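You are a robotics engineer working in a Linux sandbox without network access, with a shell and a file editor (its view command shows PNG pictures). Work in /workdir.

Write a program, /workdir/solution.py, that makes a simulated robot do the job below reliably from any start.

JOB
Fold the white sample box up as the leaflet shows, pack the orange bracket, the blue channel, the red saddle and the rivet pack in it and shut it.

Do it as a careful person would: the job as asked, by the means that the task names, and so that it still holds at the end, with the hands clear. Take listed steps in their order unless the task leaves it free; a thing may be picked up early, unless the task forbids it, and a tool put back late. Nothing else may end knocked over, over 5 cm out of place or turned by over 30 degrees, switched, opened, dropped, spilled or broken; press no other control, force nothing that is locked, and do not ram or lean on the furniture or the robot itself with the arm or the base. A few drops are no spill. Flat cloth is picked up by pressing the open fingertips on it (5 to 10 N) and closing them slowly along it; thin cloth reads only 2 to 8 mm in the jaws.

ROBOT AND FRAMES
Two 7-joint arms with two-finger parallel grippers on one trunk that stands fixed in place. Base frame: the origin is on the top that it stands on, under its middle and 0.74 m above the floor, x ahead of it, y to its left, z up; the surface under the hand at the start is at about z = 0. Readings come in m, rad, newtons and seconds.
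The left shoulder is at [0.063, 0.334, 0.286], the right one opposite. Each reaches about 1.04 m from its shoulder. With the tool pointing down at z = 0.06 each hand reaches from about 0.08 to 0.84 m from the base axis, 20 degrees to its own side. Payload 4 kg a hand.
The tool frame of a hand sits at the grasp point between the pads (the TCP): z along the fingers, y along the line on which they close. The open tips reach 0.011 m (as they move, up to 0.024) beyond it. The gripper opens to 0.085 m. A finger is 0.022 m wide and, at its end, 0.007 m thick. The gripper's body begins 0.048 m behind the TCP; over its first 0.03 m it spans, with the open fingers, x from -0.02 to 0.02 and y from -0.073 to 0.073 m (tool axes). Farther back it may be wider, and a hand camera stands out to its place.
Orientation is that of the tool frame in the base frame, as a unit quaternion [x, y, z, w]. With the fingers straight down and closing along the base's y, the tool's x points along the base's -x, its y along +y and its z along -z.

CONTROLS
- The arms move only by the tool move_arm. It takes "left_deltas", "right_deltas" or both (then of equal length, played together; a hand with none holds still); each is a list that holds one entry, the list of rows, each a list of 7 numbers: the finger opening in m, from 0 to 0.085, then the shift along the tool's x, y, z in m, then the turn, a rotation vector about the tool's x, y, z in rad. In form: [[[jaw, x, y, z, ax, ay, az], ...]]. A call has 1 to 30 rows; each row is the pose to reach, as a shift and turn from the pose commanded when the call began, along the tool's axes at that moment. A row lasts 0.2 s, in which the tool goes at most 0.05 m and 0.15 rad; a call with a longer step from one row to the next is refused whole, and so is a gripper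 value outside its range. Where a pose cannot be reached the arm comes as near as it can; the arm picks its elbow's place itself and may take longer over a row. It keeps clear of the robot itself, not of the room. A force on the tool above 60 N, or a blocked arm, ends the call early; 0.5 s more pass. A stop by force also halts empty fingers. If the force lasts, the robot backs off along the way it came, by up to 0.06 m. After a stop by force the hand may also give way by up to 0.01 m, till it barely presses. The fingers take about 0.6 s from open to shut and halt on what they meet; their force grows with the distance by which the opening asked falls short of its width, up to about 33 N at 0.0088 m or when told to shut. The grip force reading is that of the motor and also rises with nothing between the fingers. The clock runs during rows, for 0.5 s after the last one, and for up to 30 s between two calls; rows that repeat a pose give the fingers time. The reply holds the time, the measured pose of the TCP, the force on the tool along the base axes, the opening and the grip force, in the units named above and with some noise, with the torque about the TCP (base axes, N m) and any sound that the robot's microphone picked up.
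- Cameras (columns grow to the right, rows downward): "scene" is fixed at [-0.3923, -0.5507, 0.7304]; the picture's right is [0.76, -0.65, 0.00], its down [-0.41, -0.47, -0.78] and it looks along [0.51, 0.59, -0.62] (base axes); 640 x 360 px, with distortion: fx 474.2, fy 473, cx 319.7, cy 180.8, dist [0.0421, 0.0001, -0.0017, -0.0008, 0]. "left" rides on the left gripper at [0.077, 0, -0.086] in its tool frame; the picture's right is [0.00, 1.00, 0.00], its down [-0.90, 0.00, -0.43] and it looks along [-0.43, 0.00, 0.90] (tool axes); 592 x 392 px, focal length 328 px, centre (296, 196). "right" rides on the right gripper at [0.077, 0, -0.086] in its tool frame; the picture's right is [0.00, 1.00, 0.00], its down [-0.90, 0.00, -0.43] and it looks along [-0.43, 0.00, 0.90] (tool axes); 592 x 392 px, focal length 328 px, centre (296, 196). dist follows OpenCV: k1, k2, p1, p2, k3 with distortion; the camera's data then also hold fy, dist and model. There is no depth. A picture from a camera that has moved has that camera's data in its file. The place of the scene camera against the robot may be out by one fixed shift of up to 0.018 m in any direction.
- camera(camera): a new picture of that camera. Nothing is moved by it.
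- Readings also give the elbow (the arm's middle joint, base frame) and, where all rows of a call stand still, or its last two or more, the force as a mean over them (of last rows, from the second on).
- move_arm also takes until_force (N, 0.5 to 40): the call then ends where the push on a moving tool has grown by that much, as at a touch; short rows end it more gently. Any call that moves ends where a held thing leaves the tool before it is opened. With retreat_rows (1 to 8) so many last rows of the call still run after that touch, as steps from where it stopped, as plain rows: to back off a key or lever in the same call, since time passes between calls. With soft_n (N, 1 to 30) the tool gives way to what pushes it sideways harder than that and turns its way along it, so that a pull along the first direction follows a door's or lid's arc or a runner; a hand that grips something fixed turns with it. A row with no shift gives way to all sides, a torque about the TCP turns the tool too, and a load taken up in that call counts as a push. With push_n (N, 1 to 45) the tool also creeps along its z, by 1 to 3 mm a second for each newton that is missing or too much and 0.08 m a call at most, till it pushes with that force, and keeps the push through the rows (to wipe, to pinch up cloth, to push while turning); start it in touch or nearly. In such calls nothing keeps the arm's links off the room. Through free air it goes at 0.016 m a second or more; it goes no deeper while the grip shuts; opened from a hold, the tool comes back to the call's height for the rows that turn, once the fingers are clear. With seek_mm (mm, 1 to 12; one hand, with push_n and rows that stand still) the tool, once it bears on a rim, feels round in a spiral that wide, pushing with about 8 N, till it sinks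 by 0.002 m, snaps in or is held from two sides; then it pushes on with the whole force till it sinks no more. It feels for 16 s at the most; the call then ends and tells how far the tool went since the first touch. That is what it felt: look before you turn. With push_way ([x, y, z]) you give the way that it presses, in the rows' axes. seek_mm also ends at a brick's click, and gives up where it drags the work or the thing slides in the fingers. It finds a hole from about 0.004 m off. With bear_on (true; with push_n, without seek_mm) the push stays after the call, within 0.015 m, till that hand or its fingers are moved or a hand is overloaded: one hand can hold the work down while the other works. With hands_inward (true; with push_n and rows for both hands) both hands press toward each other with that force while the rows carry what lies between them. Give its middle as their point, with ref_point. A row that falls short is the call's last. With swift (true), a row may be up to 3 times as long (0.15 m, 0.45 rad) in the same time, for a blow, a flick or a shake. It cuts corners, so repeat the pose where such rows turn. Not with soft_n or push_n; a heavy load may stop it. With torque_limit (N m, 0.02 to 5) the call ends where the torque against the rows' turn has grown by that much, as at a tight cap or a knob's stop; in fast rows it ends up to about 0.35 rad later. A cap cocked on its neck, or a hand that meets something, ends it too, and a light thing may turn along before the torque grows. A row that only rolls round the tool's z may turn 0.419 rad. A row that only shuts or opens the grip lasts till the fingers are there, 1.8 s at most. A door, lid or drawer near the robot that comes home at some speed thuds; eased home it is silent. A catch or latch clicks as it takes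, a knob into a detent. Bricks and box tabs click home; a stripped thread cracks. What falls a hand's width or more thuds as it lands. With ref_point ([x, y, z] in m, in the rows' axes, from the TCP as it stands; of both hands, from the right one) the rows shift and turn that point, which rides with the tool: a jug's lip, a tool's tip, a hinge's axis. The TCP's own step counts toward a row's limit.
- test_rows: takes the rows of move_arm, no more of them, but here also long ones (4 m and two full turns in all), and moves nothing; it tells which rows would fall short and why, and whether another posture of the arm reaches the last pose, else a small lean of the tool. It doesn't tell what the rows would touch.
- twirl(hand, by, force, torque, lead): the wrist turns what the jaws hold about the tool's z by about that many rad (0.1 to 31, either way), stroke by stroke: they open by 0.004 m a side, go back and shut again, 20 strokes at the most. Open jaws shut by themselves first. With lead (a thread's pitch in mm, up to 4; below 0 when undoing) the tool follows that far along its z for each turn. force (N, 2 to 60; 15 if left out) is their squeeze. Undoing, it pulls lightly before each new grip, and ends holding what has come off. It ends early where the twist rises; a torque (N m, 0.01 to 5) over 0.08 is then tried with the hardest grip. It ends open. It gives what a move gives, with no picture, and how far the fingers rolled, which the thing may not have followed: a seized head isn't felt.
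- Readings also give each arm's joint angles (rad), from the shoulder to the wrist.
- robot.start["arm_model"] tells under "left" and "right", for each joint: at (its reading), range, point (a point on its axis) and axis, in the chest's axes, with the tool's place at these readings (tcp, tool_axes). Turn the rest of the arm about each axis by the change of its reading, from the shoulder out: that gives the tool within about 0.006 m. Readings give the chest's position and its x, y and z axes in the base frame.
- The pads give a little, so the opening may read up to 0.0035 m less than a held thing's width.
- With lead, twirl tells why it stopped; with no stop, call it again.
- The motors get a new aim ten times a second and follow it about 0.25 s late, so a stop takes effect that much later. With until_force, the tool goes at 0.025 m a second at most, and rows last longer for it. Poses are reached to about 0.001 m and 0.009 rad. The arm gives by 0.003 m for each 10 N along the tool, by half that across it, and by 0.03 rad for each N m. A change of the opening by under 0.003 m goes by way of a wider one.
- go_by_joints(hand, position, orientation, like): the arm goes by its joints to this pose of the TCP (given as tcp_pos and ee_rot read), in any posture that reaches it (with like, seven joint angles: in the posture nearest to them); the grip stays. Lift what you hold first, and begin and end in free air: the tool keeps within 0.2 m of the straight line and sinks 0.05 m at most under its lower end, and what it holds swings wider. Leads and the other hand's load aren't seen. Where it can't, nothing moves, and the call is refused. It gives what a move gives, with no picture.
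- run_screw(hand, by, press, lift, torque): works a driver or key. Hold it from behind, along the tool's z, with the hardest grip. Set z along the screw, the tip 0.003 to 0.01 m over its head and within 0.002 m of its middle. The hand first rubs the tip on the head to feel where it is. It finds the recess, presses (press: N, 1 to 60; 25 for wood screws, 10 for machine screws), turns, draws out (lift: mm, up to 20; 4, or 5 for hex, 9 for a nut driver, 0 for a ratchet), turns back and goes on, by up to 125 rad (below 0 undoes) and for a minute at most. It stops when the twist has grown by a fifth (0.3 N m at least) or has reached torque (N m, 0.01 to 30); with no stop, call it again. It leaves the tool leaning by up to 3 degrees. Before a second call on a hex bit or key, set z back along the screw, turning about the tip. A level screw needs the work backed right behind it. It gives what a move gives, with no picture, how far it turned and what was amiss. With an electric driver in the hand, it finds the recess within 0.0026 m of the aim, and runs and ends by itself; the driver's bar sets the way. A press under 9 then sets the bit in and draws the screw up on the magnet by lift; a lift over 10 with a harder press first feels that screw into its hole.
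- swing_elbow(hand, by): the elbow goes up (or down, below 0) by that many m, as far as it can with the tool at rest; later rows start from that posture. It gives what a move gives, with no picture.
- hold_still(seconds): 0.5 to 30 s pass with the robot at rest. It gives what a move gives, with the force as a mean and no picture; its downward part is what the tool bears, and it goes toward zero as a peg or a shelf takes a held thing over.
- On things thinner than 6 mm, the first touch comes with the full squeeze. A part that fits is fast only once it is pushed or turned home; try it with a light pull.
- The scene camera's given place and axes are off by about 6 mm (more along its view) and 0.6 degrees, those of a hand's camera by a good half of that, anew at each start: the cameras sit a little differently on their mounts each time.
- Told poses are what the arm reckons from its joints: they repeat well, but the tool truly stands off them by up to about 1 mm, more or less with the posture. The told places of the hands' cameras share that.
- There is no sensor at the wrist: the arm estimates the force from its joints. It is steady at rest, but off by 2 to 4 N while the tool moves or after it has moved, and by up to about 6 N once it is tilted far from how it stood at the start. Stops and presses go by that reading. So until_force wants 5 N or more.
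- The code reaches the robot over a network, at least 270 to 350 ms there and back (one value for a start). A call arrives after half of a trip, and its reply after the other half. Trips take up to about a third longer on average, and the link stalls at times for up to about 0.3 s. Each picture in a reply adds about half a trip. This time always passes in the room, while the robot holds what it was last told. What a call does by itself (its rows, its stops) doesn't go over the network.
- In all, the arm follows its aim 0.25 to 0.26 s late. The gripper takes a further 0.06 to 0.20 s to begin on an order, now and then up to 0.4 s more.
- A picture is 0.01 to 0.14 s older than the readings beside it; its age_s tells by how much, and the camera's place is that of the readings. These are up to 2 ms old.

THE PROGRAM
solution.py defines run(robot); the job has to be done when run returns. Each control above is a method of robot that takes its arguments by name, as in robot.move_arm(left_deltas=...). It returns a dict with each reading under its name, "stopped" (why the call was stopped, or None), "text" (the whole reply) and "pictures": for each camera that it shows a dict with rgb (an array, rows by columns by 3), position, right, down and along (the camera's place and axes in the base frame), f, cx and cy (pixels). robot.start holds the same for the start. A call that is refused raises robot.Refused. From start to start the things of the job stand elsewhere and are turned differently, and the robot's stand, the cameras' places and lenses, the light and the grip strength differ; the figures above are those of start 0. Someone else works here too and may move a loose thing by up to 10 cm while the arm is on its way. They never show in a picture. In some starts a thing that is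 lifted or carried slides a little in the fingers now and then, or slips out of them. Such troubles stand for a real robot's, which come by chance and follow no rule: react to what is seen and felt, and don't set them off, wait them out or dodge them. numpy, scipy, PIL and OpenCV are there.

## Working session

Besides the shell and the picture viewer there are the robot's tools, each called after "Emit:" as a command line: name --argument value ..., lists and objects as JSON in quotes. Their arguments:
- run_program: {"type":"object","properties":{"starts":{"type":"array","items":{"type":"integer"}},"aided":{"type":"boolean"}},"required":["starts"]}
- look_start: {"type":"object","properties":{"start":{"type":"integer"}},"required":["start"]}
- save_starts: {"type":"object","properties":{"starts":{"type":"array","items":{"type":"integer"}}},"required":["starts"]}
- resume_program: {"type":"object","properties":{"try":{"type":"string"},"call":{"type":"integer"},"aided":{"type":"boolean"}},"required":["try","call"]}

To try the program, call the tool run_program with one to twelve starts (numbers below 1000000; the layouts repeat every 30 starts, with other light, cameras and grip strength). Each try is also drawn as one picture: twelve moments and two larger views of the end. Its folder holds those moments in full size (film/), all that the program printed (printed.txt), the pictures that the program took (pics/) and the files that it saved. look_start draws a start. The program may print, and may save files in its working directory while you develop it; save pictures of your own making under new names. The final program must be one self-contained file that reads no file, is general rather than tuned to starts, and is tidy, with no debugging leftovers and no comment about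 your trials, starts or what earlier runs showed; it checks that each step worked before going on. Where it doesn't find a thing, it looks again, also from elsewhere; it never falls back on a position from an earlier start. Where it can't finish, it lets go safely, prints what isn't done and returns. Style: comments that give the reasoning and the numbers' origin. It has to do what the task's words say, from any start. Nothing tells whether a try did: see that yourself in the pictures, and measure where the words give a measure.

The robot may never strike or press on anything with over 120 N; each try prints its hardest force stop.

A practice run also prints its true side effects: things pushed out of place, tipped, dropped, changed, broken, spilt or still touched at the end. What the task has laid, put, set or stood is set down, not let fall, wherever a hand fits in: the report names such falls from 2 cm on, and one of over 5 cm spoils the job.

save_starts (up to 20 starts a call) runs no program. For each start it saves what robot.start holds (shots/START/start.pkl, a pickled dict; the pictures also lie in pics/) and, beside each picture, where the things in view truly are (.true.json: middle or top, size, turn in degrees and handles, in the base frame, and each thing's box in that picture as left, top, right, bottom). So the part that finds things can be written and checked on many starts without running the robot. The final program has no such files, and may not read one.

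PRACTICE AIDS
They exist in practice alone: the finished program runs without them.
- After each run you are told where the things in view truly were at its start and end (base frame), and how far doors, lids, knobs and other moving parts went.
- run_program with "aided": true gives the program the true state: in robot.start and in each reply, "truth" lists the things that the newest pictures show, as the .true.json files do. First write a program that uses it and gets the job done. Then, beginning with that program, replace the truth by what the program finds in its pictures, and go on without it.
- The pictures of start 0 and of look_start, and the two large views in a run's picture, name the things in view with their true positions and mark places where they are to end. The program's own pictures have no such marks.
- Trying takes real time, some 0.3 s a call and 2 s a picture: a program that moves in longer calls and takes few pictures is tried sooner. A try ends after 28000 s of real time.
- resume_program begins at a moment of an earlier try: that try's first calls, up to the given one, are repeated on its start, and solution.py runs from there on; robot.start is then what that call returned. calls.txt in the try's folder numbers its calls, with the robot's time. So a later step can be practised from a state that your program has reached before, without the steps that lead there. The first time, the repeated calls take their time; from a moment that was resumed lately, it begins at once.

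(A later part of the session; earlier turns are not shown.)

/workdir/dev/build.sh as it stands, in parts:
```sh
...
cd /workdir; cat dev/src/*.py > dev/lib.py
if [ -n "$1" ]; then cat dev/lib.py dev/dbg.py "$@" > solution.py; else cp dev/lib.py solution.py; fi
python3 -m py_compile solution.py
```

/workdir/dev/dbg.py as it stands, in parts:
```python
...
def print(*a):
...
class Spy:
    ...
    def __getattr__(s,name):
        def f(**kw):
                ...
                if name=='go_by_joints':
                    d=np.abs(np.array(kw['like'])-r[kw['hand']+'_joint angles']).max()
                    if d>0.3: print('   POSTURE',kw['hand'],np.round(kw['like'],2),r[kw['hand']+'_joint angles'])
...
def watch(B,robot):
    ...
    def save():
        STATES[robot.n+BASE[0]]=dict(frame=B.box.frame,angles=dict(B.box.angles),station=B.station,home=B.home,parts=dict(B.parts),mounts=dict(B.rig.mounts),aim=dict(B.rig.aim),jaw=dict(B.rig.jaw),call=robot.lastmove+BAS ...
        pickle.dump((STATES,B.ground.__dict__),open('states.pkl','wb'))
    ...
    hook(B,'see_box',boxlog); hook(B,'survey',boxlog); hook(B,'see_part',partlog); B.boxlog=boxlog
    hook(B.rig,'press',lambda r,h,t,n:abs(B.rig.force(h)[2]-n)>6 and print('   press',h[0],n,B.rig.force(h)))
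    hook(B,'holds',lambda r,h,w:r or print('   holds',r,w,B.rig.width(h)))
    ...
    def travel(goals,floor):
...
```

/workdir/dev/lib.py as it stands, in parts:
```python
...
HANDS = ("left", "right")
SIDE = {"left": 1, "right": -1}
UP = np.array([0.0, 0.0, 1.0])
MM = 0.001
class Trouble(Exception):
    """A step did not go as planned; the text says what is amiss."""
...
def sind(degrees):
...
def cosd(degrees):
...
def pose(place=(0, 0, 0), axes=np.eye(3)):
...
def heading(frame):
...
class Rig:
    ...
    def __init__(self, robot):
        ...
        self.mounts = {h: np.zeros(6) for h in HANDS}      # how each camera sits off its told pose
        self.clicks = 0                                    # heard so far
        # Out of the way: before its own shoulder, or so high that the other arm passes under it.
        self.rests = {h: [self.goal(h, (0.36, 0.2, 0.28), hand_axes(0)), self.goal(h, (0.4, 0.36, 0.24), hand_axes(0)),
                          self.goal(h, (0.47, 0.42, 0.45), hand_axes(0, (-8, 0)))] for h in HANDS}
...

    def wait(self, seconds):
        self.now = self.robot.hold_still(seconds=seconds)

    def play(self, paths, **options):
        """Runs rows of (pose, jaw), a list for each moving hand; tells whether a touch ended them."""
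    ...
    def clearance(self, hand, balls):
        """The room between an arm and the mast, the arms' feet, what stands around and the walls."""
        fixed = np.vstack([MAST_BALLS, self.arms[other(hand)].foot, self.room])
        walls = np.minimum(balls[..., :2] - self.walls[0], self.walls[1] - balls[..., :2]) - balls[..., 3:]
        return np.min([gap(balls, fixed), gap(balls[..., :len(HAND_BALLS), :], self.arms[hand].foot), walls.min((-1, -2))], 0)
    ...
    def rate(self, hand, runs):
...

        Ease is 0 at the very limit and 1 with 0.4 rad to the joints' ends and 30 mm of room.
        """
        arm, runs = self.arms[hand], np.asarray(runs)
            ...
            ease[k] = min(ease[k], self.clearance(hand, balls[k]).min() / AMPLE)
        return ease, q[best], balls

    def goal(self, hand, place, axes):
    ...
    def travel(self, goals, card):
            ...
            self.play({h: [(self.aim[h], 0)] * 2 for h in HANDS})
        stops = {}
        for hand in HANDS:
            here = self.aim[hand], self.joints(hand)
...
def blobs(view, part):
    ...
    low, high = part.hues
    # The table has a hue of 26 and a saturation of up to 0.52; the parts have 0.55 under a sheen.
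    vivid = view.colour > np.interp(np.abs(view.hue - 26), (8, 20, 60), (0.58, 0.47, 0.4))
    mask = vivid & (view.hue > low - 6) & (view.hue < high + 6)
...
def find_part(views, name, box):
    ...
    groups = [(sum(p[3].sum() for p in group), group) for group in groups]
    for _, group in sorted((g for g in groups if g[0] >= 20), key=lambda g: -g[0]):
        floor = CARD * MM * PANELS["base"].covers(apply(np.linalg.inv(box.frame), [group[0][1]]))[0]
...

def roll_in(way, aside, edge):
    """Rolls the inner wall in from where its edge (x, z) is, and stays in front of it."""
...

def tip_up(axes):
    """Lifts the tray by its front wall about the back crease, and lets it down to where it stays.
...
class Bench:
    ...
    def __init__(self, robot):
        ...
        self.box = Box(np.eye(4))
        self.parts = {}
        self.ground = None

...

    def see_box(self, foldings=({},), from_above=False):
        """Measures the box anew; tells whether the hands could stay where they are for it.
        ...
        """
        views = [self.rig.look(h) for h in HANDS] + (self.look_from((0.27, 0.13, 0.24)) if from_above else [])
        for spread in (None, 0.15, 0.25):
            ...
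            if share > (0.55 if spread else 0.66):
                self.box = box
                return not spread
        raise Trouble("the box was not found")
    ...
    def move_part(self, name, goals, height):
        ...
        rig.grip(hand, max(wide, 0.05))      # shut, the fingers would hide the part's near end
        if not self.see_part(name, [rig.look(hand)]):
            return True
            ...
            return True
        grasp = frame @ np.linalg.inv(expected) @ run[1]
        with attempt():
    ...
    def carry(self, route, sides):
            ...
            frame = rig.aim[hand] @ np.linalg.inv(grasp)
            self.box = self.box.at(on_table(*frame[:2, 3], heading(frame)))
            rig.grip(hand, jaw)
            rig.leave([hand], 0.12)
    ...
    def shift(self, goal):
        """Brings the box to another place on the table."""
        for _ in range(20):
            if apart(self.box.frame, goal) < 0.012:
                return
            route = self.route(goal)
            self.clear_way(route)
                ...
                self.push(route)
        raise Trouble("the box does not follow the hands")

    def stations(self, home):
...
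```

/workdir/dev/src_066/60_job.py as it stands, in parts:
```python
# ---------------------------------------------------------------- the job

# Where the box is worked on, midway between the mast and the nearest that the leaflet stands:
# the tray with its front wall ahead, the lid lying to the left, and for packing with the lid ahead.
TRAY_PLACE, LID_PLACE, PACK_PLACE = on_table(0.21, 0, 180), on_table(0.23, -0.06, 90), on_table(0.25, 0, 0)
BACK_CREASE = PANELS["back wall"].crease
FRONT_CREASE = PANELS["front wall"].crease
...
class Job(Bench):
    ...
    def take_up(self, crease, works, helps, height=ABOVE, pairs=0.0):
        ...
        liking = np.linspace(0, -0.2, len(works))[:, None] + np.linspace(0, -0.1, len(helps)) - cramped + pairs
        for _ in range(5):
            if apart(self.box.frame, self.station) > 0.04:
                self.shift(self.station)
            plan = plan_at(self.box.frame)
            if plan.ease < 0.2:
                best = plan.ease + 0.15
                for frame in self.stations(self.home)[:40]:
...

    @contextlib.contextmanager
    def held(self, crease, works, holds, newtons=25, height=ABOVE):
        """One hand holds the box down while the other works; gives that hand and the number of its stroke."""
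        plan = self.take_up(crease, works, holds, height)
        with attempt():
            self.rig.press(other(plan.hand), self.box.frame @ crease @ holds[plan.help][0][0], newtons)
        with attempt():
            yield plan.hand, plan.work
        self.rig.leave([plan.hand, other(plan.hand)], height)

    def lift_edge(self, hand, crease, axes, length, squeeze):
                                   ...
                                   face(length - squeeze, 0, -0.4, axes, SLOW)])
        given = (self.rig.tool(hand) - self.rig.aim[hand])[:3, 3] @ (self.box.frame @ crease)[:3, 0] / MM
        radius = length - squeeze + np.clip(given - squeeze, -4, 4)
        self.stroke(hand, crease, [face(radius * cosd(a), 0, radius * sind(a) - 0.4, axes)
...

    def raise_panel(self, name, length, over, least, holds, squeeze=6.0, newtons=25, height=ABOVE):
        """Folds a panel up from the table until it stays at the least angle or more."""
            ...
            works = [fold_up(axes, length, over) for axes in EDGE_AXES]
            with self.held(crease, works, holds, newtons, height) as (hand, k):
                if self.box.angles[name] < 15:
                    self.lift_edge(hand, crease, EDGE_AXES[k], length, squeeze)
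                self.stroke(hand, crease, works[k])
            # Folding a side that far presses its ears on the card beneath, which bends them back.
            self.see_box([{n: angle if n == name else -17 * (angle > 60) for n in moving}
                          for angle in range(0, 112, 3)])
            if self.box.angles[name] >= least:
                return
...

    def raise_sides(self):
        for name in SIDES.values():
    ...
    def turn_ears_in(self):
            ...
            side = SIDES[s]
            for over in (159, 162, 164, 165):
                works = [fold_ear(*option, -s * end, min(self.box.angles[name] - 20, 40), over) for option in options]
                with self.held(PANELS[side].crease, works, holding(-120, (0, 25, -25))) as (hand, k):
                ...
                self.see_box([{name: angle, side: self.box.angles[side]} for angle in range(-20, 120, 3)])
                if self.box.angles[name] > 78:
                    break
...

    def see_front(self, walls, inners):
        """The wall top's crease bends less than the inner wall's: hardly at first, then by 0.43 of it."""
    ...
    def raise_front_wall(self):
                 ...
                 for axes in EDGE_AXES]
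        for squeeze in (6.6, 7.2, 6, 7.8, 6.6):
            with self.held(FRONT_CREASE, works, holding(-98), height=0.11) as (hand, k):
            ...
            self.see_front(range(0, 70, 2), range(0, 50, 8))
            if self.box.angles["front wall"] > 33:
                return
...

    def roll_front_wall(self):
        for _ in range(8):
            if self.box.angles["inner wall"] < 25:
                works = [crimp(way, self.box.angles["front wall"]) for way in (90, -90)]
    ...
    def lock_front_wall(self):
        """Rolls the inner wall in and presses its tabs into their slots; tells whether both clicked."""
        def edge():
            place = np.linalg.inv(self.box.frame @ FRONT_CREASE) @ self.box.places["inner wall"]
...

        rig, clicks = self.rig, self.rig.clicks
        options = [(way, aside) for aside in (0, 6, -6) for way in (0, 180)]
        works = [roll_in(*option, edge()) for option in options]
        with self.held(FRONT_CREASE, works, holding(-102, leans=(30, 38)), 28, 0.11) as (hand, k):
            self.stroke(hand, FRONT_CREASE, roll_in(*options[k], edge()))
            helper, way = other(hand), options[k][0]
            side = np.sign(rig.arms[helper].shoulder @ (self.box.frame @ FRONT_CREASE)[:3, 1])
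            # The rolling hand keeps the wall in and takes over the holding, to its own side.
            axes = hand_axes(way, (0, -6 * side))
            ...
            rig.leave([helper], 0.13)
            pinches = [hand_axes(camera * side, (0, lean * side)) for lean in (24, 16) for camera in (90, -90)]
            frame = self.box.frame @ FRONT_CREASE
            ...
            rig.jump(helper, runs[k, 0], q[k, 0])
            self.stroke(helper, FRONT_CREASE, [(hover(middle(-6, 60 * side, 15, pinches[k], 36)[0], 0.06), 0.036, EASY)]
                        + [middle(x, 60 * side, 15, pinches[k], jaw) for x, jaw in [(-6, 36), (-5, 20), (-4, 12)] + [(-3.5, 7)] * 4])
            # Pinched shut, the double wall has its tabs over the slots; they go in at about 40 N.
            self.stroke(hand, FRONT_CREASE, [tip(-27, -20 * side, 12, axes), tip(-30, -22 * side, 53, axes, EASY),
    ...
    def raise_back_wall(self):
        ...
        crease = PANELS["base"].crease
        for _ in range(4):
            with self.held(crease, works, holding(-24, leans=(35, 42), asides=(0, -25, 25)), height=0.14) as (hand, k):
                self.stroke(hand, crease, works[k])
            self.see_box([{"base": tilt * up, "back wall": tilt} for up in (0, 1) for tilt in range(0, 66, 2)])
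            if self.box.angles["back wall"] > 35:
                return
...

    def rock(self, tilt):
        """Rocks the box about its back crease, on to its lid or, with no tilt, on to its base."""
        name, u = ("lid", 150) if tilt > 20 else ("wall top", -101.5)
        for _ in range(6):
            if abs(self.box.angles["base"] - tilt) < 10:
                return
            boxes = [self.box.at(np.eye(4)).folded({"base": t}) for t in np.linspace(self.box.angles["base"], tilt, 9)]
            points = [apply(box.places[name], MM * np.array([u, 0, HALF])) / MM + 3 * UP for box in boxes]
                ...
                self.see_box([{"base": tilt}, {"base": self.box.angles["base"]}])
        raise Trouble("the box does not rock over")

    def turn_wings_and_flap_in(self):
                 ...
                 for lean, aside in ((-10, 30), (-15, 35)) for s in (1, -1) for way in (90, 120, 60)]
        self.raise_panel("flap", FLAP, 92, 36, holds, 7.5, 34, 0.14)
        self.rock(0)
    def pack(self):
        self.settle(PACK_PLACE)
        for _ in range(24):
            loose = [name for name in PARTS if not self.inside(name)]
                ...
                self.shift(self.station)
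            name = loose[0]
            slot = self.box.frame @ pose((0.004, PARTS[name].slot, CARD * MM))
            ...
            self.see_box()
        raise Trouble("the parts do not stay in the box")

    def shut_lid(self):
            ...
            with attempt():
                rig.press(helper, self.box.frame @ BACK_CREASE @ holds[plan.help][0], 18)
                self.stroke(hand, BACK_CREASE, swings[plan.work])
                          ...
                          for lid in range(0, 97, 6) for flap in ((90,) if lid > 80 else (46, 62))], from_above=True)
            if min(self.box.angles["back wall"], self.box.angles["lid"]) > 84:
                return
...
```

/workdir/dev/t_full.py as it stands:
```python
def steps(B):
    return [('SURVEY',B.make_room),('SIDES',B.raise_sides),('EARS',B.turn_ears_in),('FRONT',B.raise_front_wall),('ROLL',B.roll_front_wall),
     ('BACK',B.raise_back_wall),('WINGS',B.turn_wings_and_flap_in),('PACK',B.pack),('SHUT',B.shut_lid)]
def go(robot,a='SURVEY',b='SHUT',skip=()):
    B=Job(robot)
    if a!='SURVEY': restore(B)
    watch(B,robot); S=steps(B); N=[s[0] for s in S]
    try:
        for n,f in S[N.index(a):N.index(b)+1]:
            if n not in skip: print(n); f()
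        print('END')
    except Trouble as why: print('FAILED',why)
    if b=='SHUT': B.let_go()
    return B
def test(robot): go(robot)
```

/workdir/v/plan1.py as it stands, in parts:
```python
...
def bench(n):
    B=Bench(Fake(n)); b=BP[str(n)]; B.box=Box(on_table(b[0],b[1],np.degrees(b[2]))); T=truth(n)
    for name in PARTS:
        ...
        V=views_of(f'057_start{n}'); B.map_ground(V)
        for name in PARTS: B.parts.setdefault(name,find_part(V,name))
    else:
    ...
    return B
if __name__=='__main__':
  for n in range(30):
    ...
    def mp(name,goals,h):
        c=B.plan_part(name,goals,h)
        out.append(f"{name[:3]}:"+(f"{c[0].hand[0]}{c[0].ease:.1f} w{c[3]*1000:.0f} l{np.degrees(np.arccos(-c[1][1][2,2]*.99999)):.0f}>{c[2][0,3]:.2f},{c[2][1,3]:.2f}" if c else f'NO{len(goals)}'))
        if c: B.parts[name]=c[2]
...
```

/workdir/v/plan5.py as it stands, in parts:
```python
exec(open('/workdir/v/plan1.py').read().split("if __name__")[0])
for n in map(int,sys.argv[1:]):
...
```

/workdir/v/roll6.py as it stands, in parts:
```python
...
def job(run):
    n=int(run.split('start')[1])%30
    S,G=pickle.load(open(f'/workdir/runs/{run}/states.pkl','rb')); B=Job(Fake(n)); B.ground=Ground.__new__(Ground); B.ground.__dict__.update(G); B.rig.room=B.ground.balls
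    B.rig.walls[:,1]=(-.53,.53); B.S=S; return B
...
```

```bash
cd /workdir; python3 - <<'E'
import sys,re; sys.path.insert(0,'dev')
from sub import *
swap('10','@contextlib.contextmanager\ndef attempt','# ------','''def until(done, tries, failure):
    """Counts off tries for as long as a piece of work is not done."""
    for count in range(tries):
        if done():
            return
        yield count
    if not done():
        raise Trouble(failure)


''')
sub('30','''        self.clicks = 0                                    # heard so far
''','''        self.clicks = 0                                    # heard so far
        self.began, self.failed = [], []                   # (hand, pose) at the start of this work, and of failed work
''')
sub('30','''    def play(self''','''    @contextlib.contextmanager
    def attempt(self):
        """Cuts a stretch of work short at a trouble; the check that follows it decides how to go on."""
        try:
            yield
        except Trouble as why:
            print("Broke off a try:", why)
            self.failed += self.began

    def play(self''')
sub('30','''    def wait(self, seconds):
        self.now = self.robot.hold_still(seconds=seconds)

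''','')
sub('30','''        fixed = np.vstack([MAST_BALLS, self.arms[other(hand)].foot, self.room])
''','''        # The robot itself keeps 5 mm off the other arm's foot and 18 mm off its shoulder.
        foot = self.arms[other(hand)].foot + np.outer((5, 5, 5, 7, 12, 18), (0, 0, 0, MM))
        fixed = np.vstack([MAST_BALLS, foot, self.room])
''')
sub('30','''        return ease, q[best], balls
''','''        for failed_hand, tool in self.failed:
            ease[(np.abs(runs[:, 0] - tool).max((1, 2)) < 0.09) & (failed_hand == hand)] *= 0.5
        return ease, q[best], balls
''')
sub('30','''        Ease is 0 at the very limit and 1 with 0.4 rad to the joints' ends and 30 mm of room.
''','''        Ease is 0 at the very limit and 1 with 0.4 rad to the joints' ends and 30 mm of room. It is
        halved for a run that has failed, so that another one gets its turn.
''')
sub('30','''        stops = {}
''','''        self.began, stops = [(hand, tool) for hand, (tool, _) in goals.items()], {}
''')
sub('47','(8, 20, 60), (0.58, 0.47, 0.4))','(6, 12, 60), (0.58, 0.37, 0.4))')
sub('47',"the parts have 0.55 under a sheen","the parts have 0.4 under a sheen")
sub('47','g[0] >= 20','g[0] >= 15')
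for f in('55_bench','60_job'):
    p=f'dev/src/{f}.py'; s=open(p).read(); open(p,'w').write(s.replace('with attempt():','with self.rig.attempt():'))
swap('55','    def see_box(','        views = [self.rig.look(h) for h in HANDS] + ','''    def see_box(self, foldings=None, from_above=False):
        """Measures the box anew; tells whether the hands could stay where they are for it.

        After work on creases, foldings lists the angles that they may have now. Several creases
        in a row are only told apart with the help of pictures from above. Without foldings, only
        those with a long lever are measured, as they settle a little with every touch.
        """
        self.foldings = foldings = foldings or [
            {name: angle for name in ("base", "back wall", "lid", "flap") if (angle := self.box.angles[name]) > 10}]
''')
sub('55','''                self.box = box
                return not spread''','''                self.box = box if box.angles["base"] > 10 else box.folded({"base": 0})
                return not spread''')
sub('55','''        self.parts = {}
''','''        self.foldings = None
        self.parts = {}
''')
swap('55','        if not self.see_part(name, [rig.look(hand)]):','        grasp = frame @','''        stayed = self.see_part(name, [rig.look(hand)])
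        # All parts but the bracket look the same after half a turn, and nobody turns it that far.
        frame = min((self.parts[name] @ turn(UP, flip) for flip in (0, 180)), key=lambda f: apart(f, expected))
        if np.linalg.norm(frame[:3, 3] - expected[:3, 3]) > 0.008 or apart(frame, expected) > 0.025:
            return True
        if not stayed:
            self.travel(plan.goals)
            rig.grip(hand, wide)
''')
sub('55','''            self.box = self.box.at(on_table(*frame[:2, 3], heading(frame)))
''','''            frame = on_table(*frame[:2, 3], heading(frame))
            for name in filter(self.inside, PARTS):
                self.parts[name] = frame @ np.linalg.inv(self.box.frame) @ self.parts[name]
            self.box = self.box.at(frame)
''')
swap('55','''        for _ in range(20):
            if apart(self.box.frame, goal)''','''            route = self.route(goal)''','''        for _ in until(lambda: apart(self.box.frame, goal) < 0.012, 20, "the box does not follow the hands"):
''')
sub('55','''        raise Trouble("the box does not follow the hands")\n''','')
swap('50','def roll_in(','def tip_up(','''def roll_in(way, aside, angles):
    """Rolls the inner wall in from the given angles of the three creases, and stays in front of it."""
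    slopes = np.cumsum(angles)
    (x, z), spot = [[WALL, ROLL_TOP, INNER], [WALL, ROLL_TOP, 15]] @ np.transpose([cosd(slopes), sind(slopes)]) + (0, HALF)
    if slopes[2] < 112:
        ahead = ROLL[np.argmax(ROLL[:, 0] < x - 5):]
        lean = ahead[0, 2]
        path = [(x + 3, z + 20, lean), (x + 3, z + 4, lean), (x, z - 9, lean), *ahead]
    elif slopes[2] < 200:      # it has been in before and leans too far for that, so it is led by its back
        turns = np.degrees(np.arctan2(spot[1], spot[0])) + np.linspace(0, 88 - angles[0], 6)
        radius = np.hypot(*spot) - 3
        path = [(*(spot + (14, 25)), 0), (*(spot + (13, 4)), 0), *((radius * cosd(a) + 11, radius * sind(a), 0) for a in turns),
                (-25, 45, 0), *ROLL[5:]]
    else:
        path = [(-50, 50, 0), (-50, 19, 0), *ROLL[-5:]]
    return [middle(x, 0, z, hand_axes(way, (lean, aside))) for x, z, lean in path]


''')
J='60'
swap(J,'# Where the box is worked on','BACK_CREASE =','''# Where the box is worked on, midway between the mast and the nearest that the leaflet stands.
TRAY_PLACE = on_table(0.21, 0, 180)         # the front wall ahead, so each arm has a side
ROLL_PLACE = on_table(0.23, 0.06, 180)      # off the middle, so the holding hand can lean past the mast
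LID_PLACE = on_table(0.23, -0.06, 90)       # the lid for the left arm, the tray for the right one
PACK_PLACE = on_table(0.25, 0, 0)           # the lid ahead, out of the way
''')
sub(J,'''            if plan.ease < 0.2:
                best = plan.ease + 0.15''','''            if plan.ease < 0.3:
                best = plan.ease + 0.15''')
sub(J,'def held(self, crease, works, holds, newtons=25, height=ABOVE):','def held(self, crease, works, holds, give=0.01, height=ABOVE):')
sub(J,'holds[plan.help][0][0], newtons)','holds[plan.help][0][0], give)')
sub(J,'squeeze=6.0, newtons=25, height=ABOVE','squeeze=6.0, give=0.01, height=ABOVE')
sub(J,'''        for _ in range(5):
            self.rock(''','''        for _ in until(lambda: self.box.angles[name] >= least, 5, f"the {name} does not stay up"):
            self.rock(''')
sub(J,'holds, newtons, height) as','holds, give, height) as')
swap(J,'''            if self.box.angles[name] >= least:''','    def raise_sides','''            if self.box.angles[name] < 15:
                squeeze, give = squeeze + 0.7, give + 0.5 * MM
            elif self.box.angles[name] > 60:
                over += 4

''')
sub(J,'''            for over in (159, 162, 164, 165):
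                works = [fold_ear(*option, -s * end, min(self.box.angles[name] - 20, 40), over) for option in options]''',
'''            for count in until(lambda: self.box.angles[name] > 78, 4, f"the {name} does not stay in"):
                start = min(self.box.angles[name] - 20, 40)
                works = [fold_ear(*option, -s * end, start, 159 + 2 * count) for option in options]''')
swap(J,'''                if self.box.angles[name] > 78:''','    def see_front','\n')
sub(J,'''        for squeeze in (6.6, 7.2, 6, 7.8, 6.6):''','''        for count in until(lambda: self.box.angles["front wall"] > 33, 5, "the front wall does not stay up"):''')
sub(J,'EDGE_AXES[k], length, squeeze)\n                self.stroke(hand, FRONT','EDGE_AXES[k], length, (6.6, 7.2, 6, 7.8, 6.6)[count])\n                self.stroke(hand, FRONT')
swap(J,'''            if self.box.angles["front wall"] > 33:''','    def roll_front_wall','\n')
sub(J,'''    def roll_front_wall(self):
''','''    def roll_front_wall(self):
        self.settle(ROLL_PLACE)
''')
swap(J,'        def edge():','            helper, way =','''        rig, clicks = self.rig, self.rig.clicks
        options = [(way, aside) for aside in (0, 6, -6) for way in (0, 180)]
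        works = [roll_in(*option, [self.box.angles[name] for name in FRONT]) for option in options]
        with self.held(FRONT_CREASE, works, holding(-102, leans=(30, 38)), 0.0105, 0.11) as (hand, k):
            self.stroke(hand, FRONT_CREASE, works[k])
            if self.given(hand, FRONT_CREASE)[0] > -1.5:      # its spring pushes the hand 3 mm away
                raise Trouble("the inner wall slipped off the fingers")
''')
swap(J,'            pinches = [hand_axes','            self.stroke(helper, FRONT_CREASE, [(hover','''            leans = [hand_axes(camera * side, (0, lean * side)) for lean in (24, 16, 30) for camera in (90, -90)]
            pinches = [[middle(x, 60 * side, 15, a, jaw) for x, jaw in [(-6, 36), (-5, 20), (-4, 12)] + [(-3.5, 7)] * 4]
                       for a in leans]
            plan = rig.plan_one(self.box.frame @ FRONT_CREASE @ [key_poses([pinch[0][0]], 0.12) for pinch in pinches],
                                np.linspace(0, -0.1, len(pinches)), [helper])
            if plan.ease <= -0.2:
                raise Trouble("there is no room for both hands at the front wall")
            self.travel(plan.goals)
''')
swap(J,'            self.stroke(helper, FRONT_CREASE, [(hover','            # Pinched shut','''            self.stroke(helper, FRONT_CREASE, [(hover(pinches[plan.work][0][0], 0.06), 0.036, EASY), *pinches[plan.work]])
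''')
sub(J,'''        given = (self.rig.tool(hand) - self.rig.aim[hand])[:3, 3] @ (self.box.frame @ crease)[:3, 0] / MM
        radius = length - squeeze + np.clip(given - squeeze, -4, 4)''','''        radius = length - squeeze + np.clip(self.given(hand, crease)[0] - squeeze, -4, 4)''')
sub(J,'''    @contextlib.contextmanager
    def held''','''    def given(self, hand, crease):
        """How far a hand has given way, in mm along a crease's axes."""
        return (self.rig.tool(hand) - self.rig.aim[hand])[:3, 3] @ (self.box.frame @ crease)[:3, :3] / MM

    @contextlib.contextmanager
    def held''')
sub(J,'''        for _ in range(4):
            with self.held(crease, works, holding(-24''','''        for _ in until(lambda: self.box.angles["back wall"] > 35, 4, "the back wall does not stay up"):
            with self.held(crease, works, holding(-24''')
swap(J,'''            if self.box.angles["back wall"] > 35:''','    def rock','\n')
sub(J,'''        for _ in range(6):
            if abs(self.box.angles["base"] - tilt) < 10:
                return
''','''        for _ in until(lambda: abs(self.box.angles["base"] - tilt) < 10, 6, "the box does not rock over"):
''')
sub(J,'''        raise Trouble("the box does not rock over")\n''','')
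sub(J,'92, 36, holds, 7.5, 34, 0.14)','92, 26, holds, 7.5, 0.0135, 0.14)')
swap(J,'''        for _ in range(24):''','            if apart(self.box.frame, self.station) > 0.04:\n                self.shift(self.station)\n            name','''        for _ in until(lambda: all(map(self.inside, PARTS)), 20, "the parts do not stay in the box"):
''')
sub(J,'name = loose[0]','name = next(name for name in PARTS if not self.inside(name))')
sub(J,'''        raise Trouble("the parts do not stay in the box")\n''','')
sub(J,'''        for _ in range(4):
            angles = self.box.angles''','''        for _ in until(lambda: self.box.angles["back wall"] + self.box.angles["lid"] > 172, 4, "the lid does not stay shut"):
            angles = self.box.angles''')
sub(J,'holds[plan.help][0], 18)','holds[plan.help][0], 0.006)')
s=open('dev/src/60_job.py').read()
s=s[:s.index('            if min(self.box.angles["back wall"], self.box.angles["lid"]) > 84:')]+'''        # A flap left outside would have let the lid spring open, but a wing would not.
        self.see_box([dict(zip(WINGS.values(), angles)) for angles in itertools.product(range(-30, 91, 15), repeat=2)])
        if min(self.box.angles[name] for name in WINGS.values()) < 65:
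            raise Trouble("a wing of the lid is outside")

    def let_go(self):
        """Opens what still grips, and takes both hands up, apart and away from the box."""
        rig = self.rig
        for hand in HANDS:
            with rig.attempt():
                rig.leave([hand], 0.17)
        for hand in HANDS:
            with rig.attempt():
                rig.move(hand, [(pose((0, 0.04 * SIDE[hand], 0.02)) @ hover(rig.aim[hand], 0.17), rig.jaw[hand], EASY)])
        with rig.attempt():
            self.travel({hand: rig.rests[hand][0] for hand in HANDS})

    def see_through(self, step):
        """Does a step. Each one goes by the state of the box, so after a trouble it can be taken up afresh."""
        for count in range(3):
            try:
                if count and self.foldings:
                    self.see_box(self.foldings, from_above=True)
                step()
                return True
            except (Trouble, self.rig.robot.Refused) as why:
                print("Trouble:", why)
                self.let_go()
        return False


def run(robot):
    job = Job(robot)
    steps = [("making room", job.make_room), ("sides up", job.raise_sides), ("ears in", job.turn_ears_in),
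             ("front wall up", job.raise_front_wall), ("front wall rolled in", job.roll_front_wall),
             ("back wall up", job.raise_back_wall), ("wings and flap in", job.turn_wings_and_flap_in),
             ("parts packed", job.pack), ("lid shut", job.shut_lid)]
    for k, (_, step) in enumerate(steps):
        if not job.see_through(step):
            print("Not done:", ", ".join(name for name, _ in steps[k:]))
            return
    job.let_go()
    print("The box is folded, packed and shut.")
'''
open('dev/src/60_job.py','w').write(s)
sub('dev/dbg.py',"abs(B.rig.force(h)[2]-n)>6 and print('   press',h[0],n,B.rig.force(h)))","abs(B.rig.force(h)[2]-n*2650)>6 and print('   press',h[0],n,B.rig.force(h)))")
sub('dev/dbg.py',"STATES[robot.n+BASE[0]]=dict(","STATES[robot.n+BASE[0]]=dict(split=B.box.split,")
open('dev/t_full.py','w').write('''def steps(B):
    return [('SURVEY',B.make_room),('SIDES',B.raise_sides),('EARS',B.turn_ears_in),('FRONT',B.raise_front_wall),('ROLL',B.roll_front_wall),
     ('BACK',B.raise_back_wall),('WINGS',B.turn_wings_and_flap_in),('PACK',B.pack),('SHUT',B.shut_lid)]
def go(robot,a='SURVEY',b='SHUT',skip=(),pre=None):
    B=Job(robot)
    if a!='SURVEY': restore(B)
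    watch(B,robot); S=steps(B); N=[s[0] for s in S]
    if pre: pre(B)
    for n,f in S[N.index(a):N.index(b)+1]:
        if n not in skip:
            print(n)
            if not B.see_through(f): print('FAILED'); return B
    print('END')
    if b=='SHUT': B.let_go()
    return B
def test(robot): go(robot)
''')
E
cat > v/plan7.py <<'E'
exec(open('/workdir/v/plan1.py').read().split("if __name__")[0].replace("find_part(V,name)","find_part(V,name,B.box)").replace("Bench(Fake","Job(Fake"))
for n in map(int,sys.argv[1:]):
    B=bench(n); out=[]; B.parts={k:v for k,v in B.parts.items() if v is not None}; B.rig.walls[:,1]=(-.53,.7) if n==13 else (-.6,.6)
    for h in HANDS: B.rig.aim[h]=B.rig.rests[h][0][0]; B.rig.now[h+'_joint angles']=B.rig.rests[h][0][1]
    def mp(name,goals,h):
        c=B.plan_part(name,goals,h)
        out.append(f"{name[:3]}:"+(f"{c[0].hand[0]}{c[0].ease:.2f} w{c[2]*1000:.0f} l{np.degrees(np.arccos(-c[1][1][2,2]*.99999)):.0f}" if c else f'NO{len(goals)}'))
        if c: B.parts[name]=c[1][-2]@np.linalg.inv(c[1][1])@B.parts[name]
        return bool(c)
    B.move_part=mp; S=B.stations(TRAY_PLACE)[0]
    try:
        B.clear_way(B.route(S)+[S@turn(UP,a,MIDDLE[:3,3]) for a in range(0,360,15)]); out.append('|')
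        B.box=Box(LID_PLACE).folded({**dict.fromkeys([*FRONT,*SIDES.values(),*EARS.values(),*WINGS.values()],89.5),'back wall':44,'flap':40})
        B.see_box=lambda *a:1
        def sh(F): B.clear_way(B.route(F)); B.box=B.box.at(F)
        B.shift=sh; ins=B.inside; B.inside=lambda name,*a: name not in B.parts or ins(name,*a); B.pack()
    except Trouble as e: out.append('FAIL '+str(e))
    print(n,*[o for o in out if not any(k in o for k in('1.00','0.9','0.8','0.7'))],flush=True)
E
(python3 v/plan7.py $(seq 0 14) > /tmp/a.txt 2>&1 & sleep 1; python3 v/plan7.py $(seq 15 29) > /tmp/b.txt 2>&1; wait); cat /tmp/a.txt /tmp/b.txt
```

```text
0 | red:r0.22 w27 l20
1 |
2 | red:l0.33 w27 l10
3 | blu:r0.49 w60 l30 ora:l0.37 w2 l0
4 |
5 |
6 | red:l0.50 w27 l20
7 |
8 |
9 riv:l0.63 w34 l10 |
10 |
11 | red:l0.29 w27 l10
12 | riv:l0.09 w55 l30 red:r0.60 w27 l0
13 | riv:l0.50 w55 l20
14 |
15 |
16 | riv:NO2 riv:l0.68 w34 l20
17 |
18 |
19 | riv:r0.07 w55 l20
20 |
21 | red:r0.47 w27 l0
22 | red:r0.67 w27 l20
23 |
24 | red:l0.59 w27 l10
25 | red:l0.35 w27 l10
26 |
27 ora:r0.47 w2 l30 |
28 | red:NO2
29 |
```

```bash
cd /workdir && wc -l dev/src/*.py && cat dev/build.sh && cat dev/t_full.py && cat dev/last.sh
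```

```text
   99 dev/src/10_head.py
  137 dev/src/20_arm.py
  249 dev/src/30_rig.py
  138 dev/src/40_box.py
  229 dev/src/45_sight.py
  106 dev/src/47_parts.py
  163 dev/src/50_strokes.py
  373 dev/src/55_bench.py
  315 dev/src/60_job.py
 1809 total
#!/bin/bash
cd /workdir; cat dev/src/*.py > dev/lib.py
if [ -n "$1" ]; then cat dev/lib.py dev/dbg.py "$@" > solution.py; else cp dev/lib.py solution.py; fi
python3 -m py_compile solution.py
def steps(B):
    return [('SURVEY',B.make_room),('SIDES',B.raise_sides),('EARS',B.turn_ears_in),('FRONT',B.raise_front_wall),('ROLL',B.roll_front_wall),
     ('BACK',B.raise_back_wall),('WINGS',B.turn_wings_and_flap_in),('PACK',B.pack),('SHUT',B.shut_lid)]
def go(robot,a='SURVEY',b='SHUT',skip=(),pre=None):
    B=Job(robot)
    if a!='SURVEY': restore(B)
    watch(B,robot); S=steps(B); N=[s[0] for s in S]
    if pre: pre(B)
    for n,f in S[N.index(a):N.index(b)+1]:
        if n not in skip:
            print(n)
            if not B.see_through(f): print('FAILED'); return B
    print('END')
    if b=='SHUT': B.let_go()
    return B
def test(robot): go(robot)
#!/bin/bash
date; n=$(ls /workdir/runs | tail -1 | cut -d_ -f1); for d in /workdir/runs/${n}_*; do echo "== $(basename $d)"; if [ -n "$1" ]; then grep -E "$1" $d/log.txt; else cat $d/log.txt; fi; done
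```

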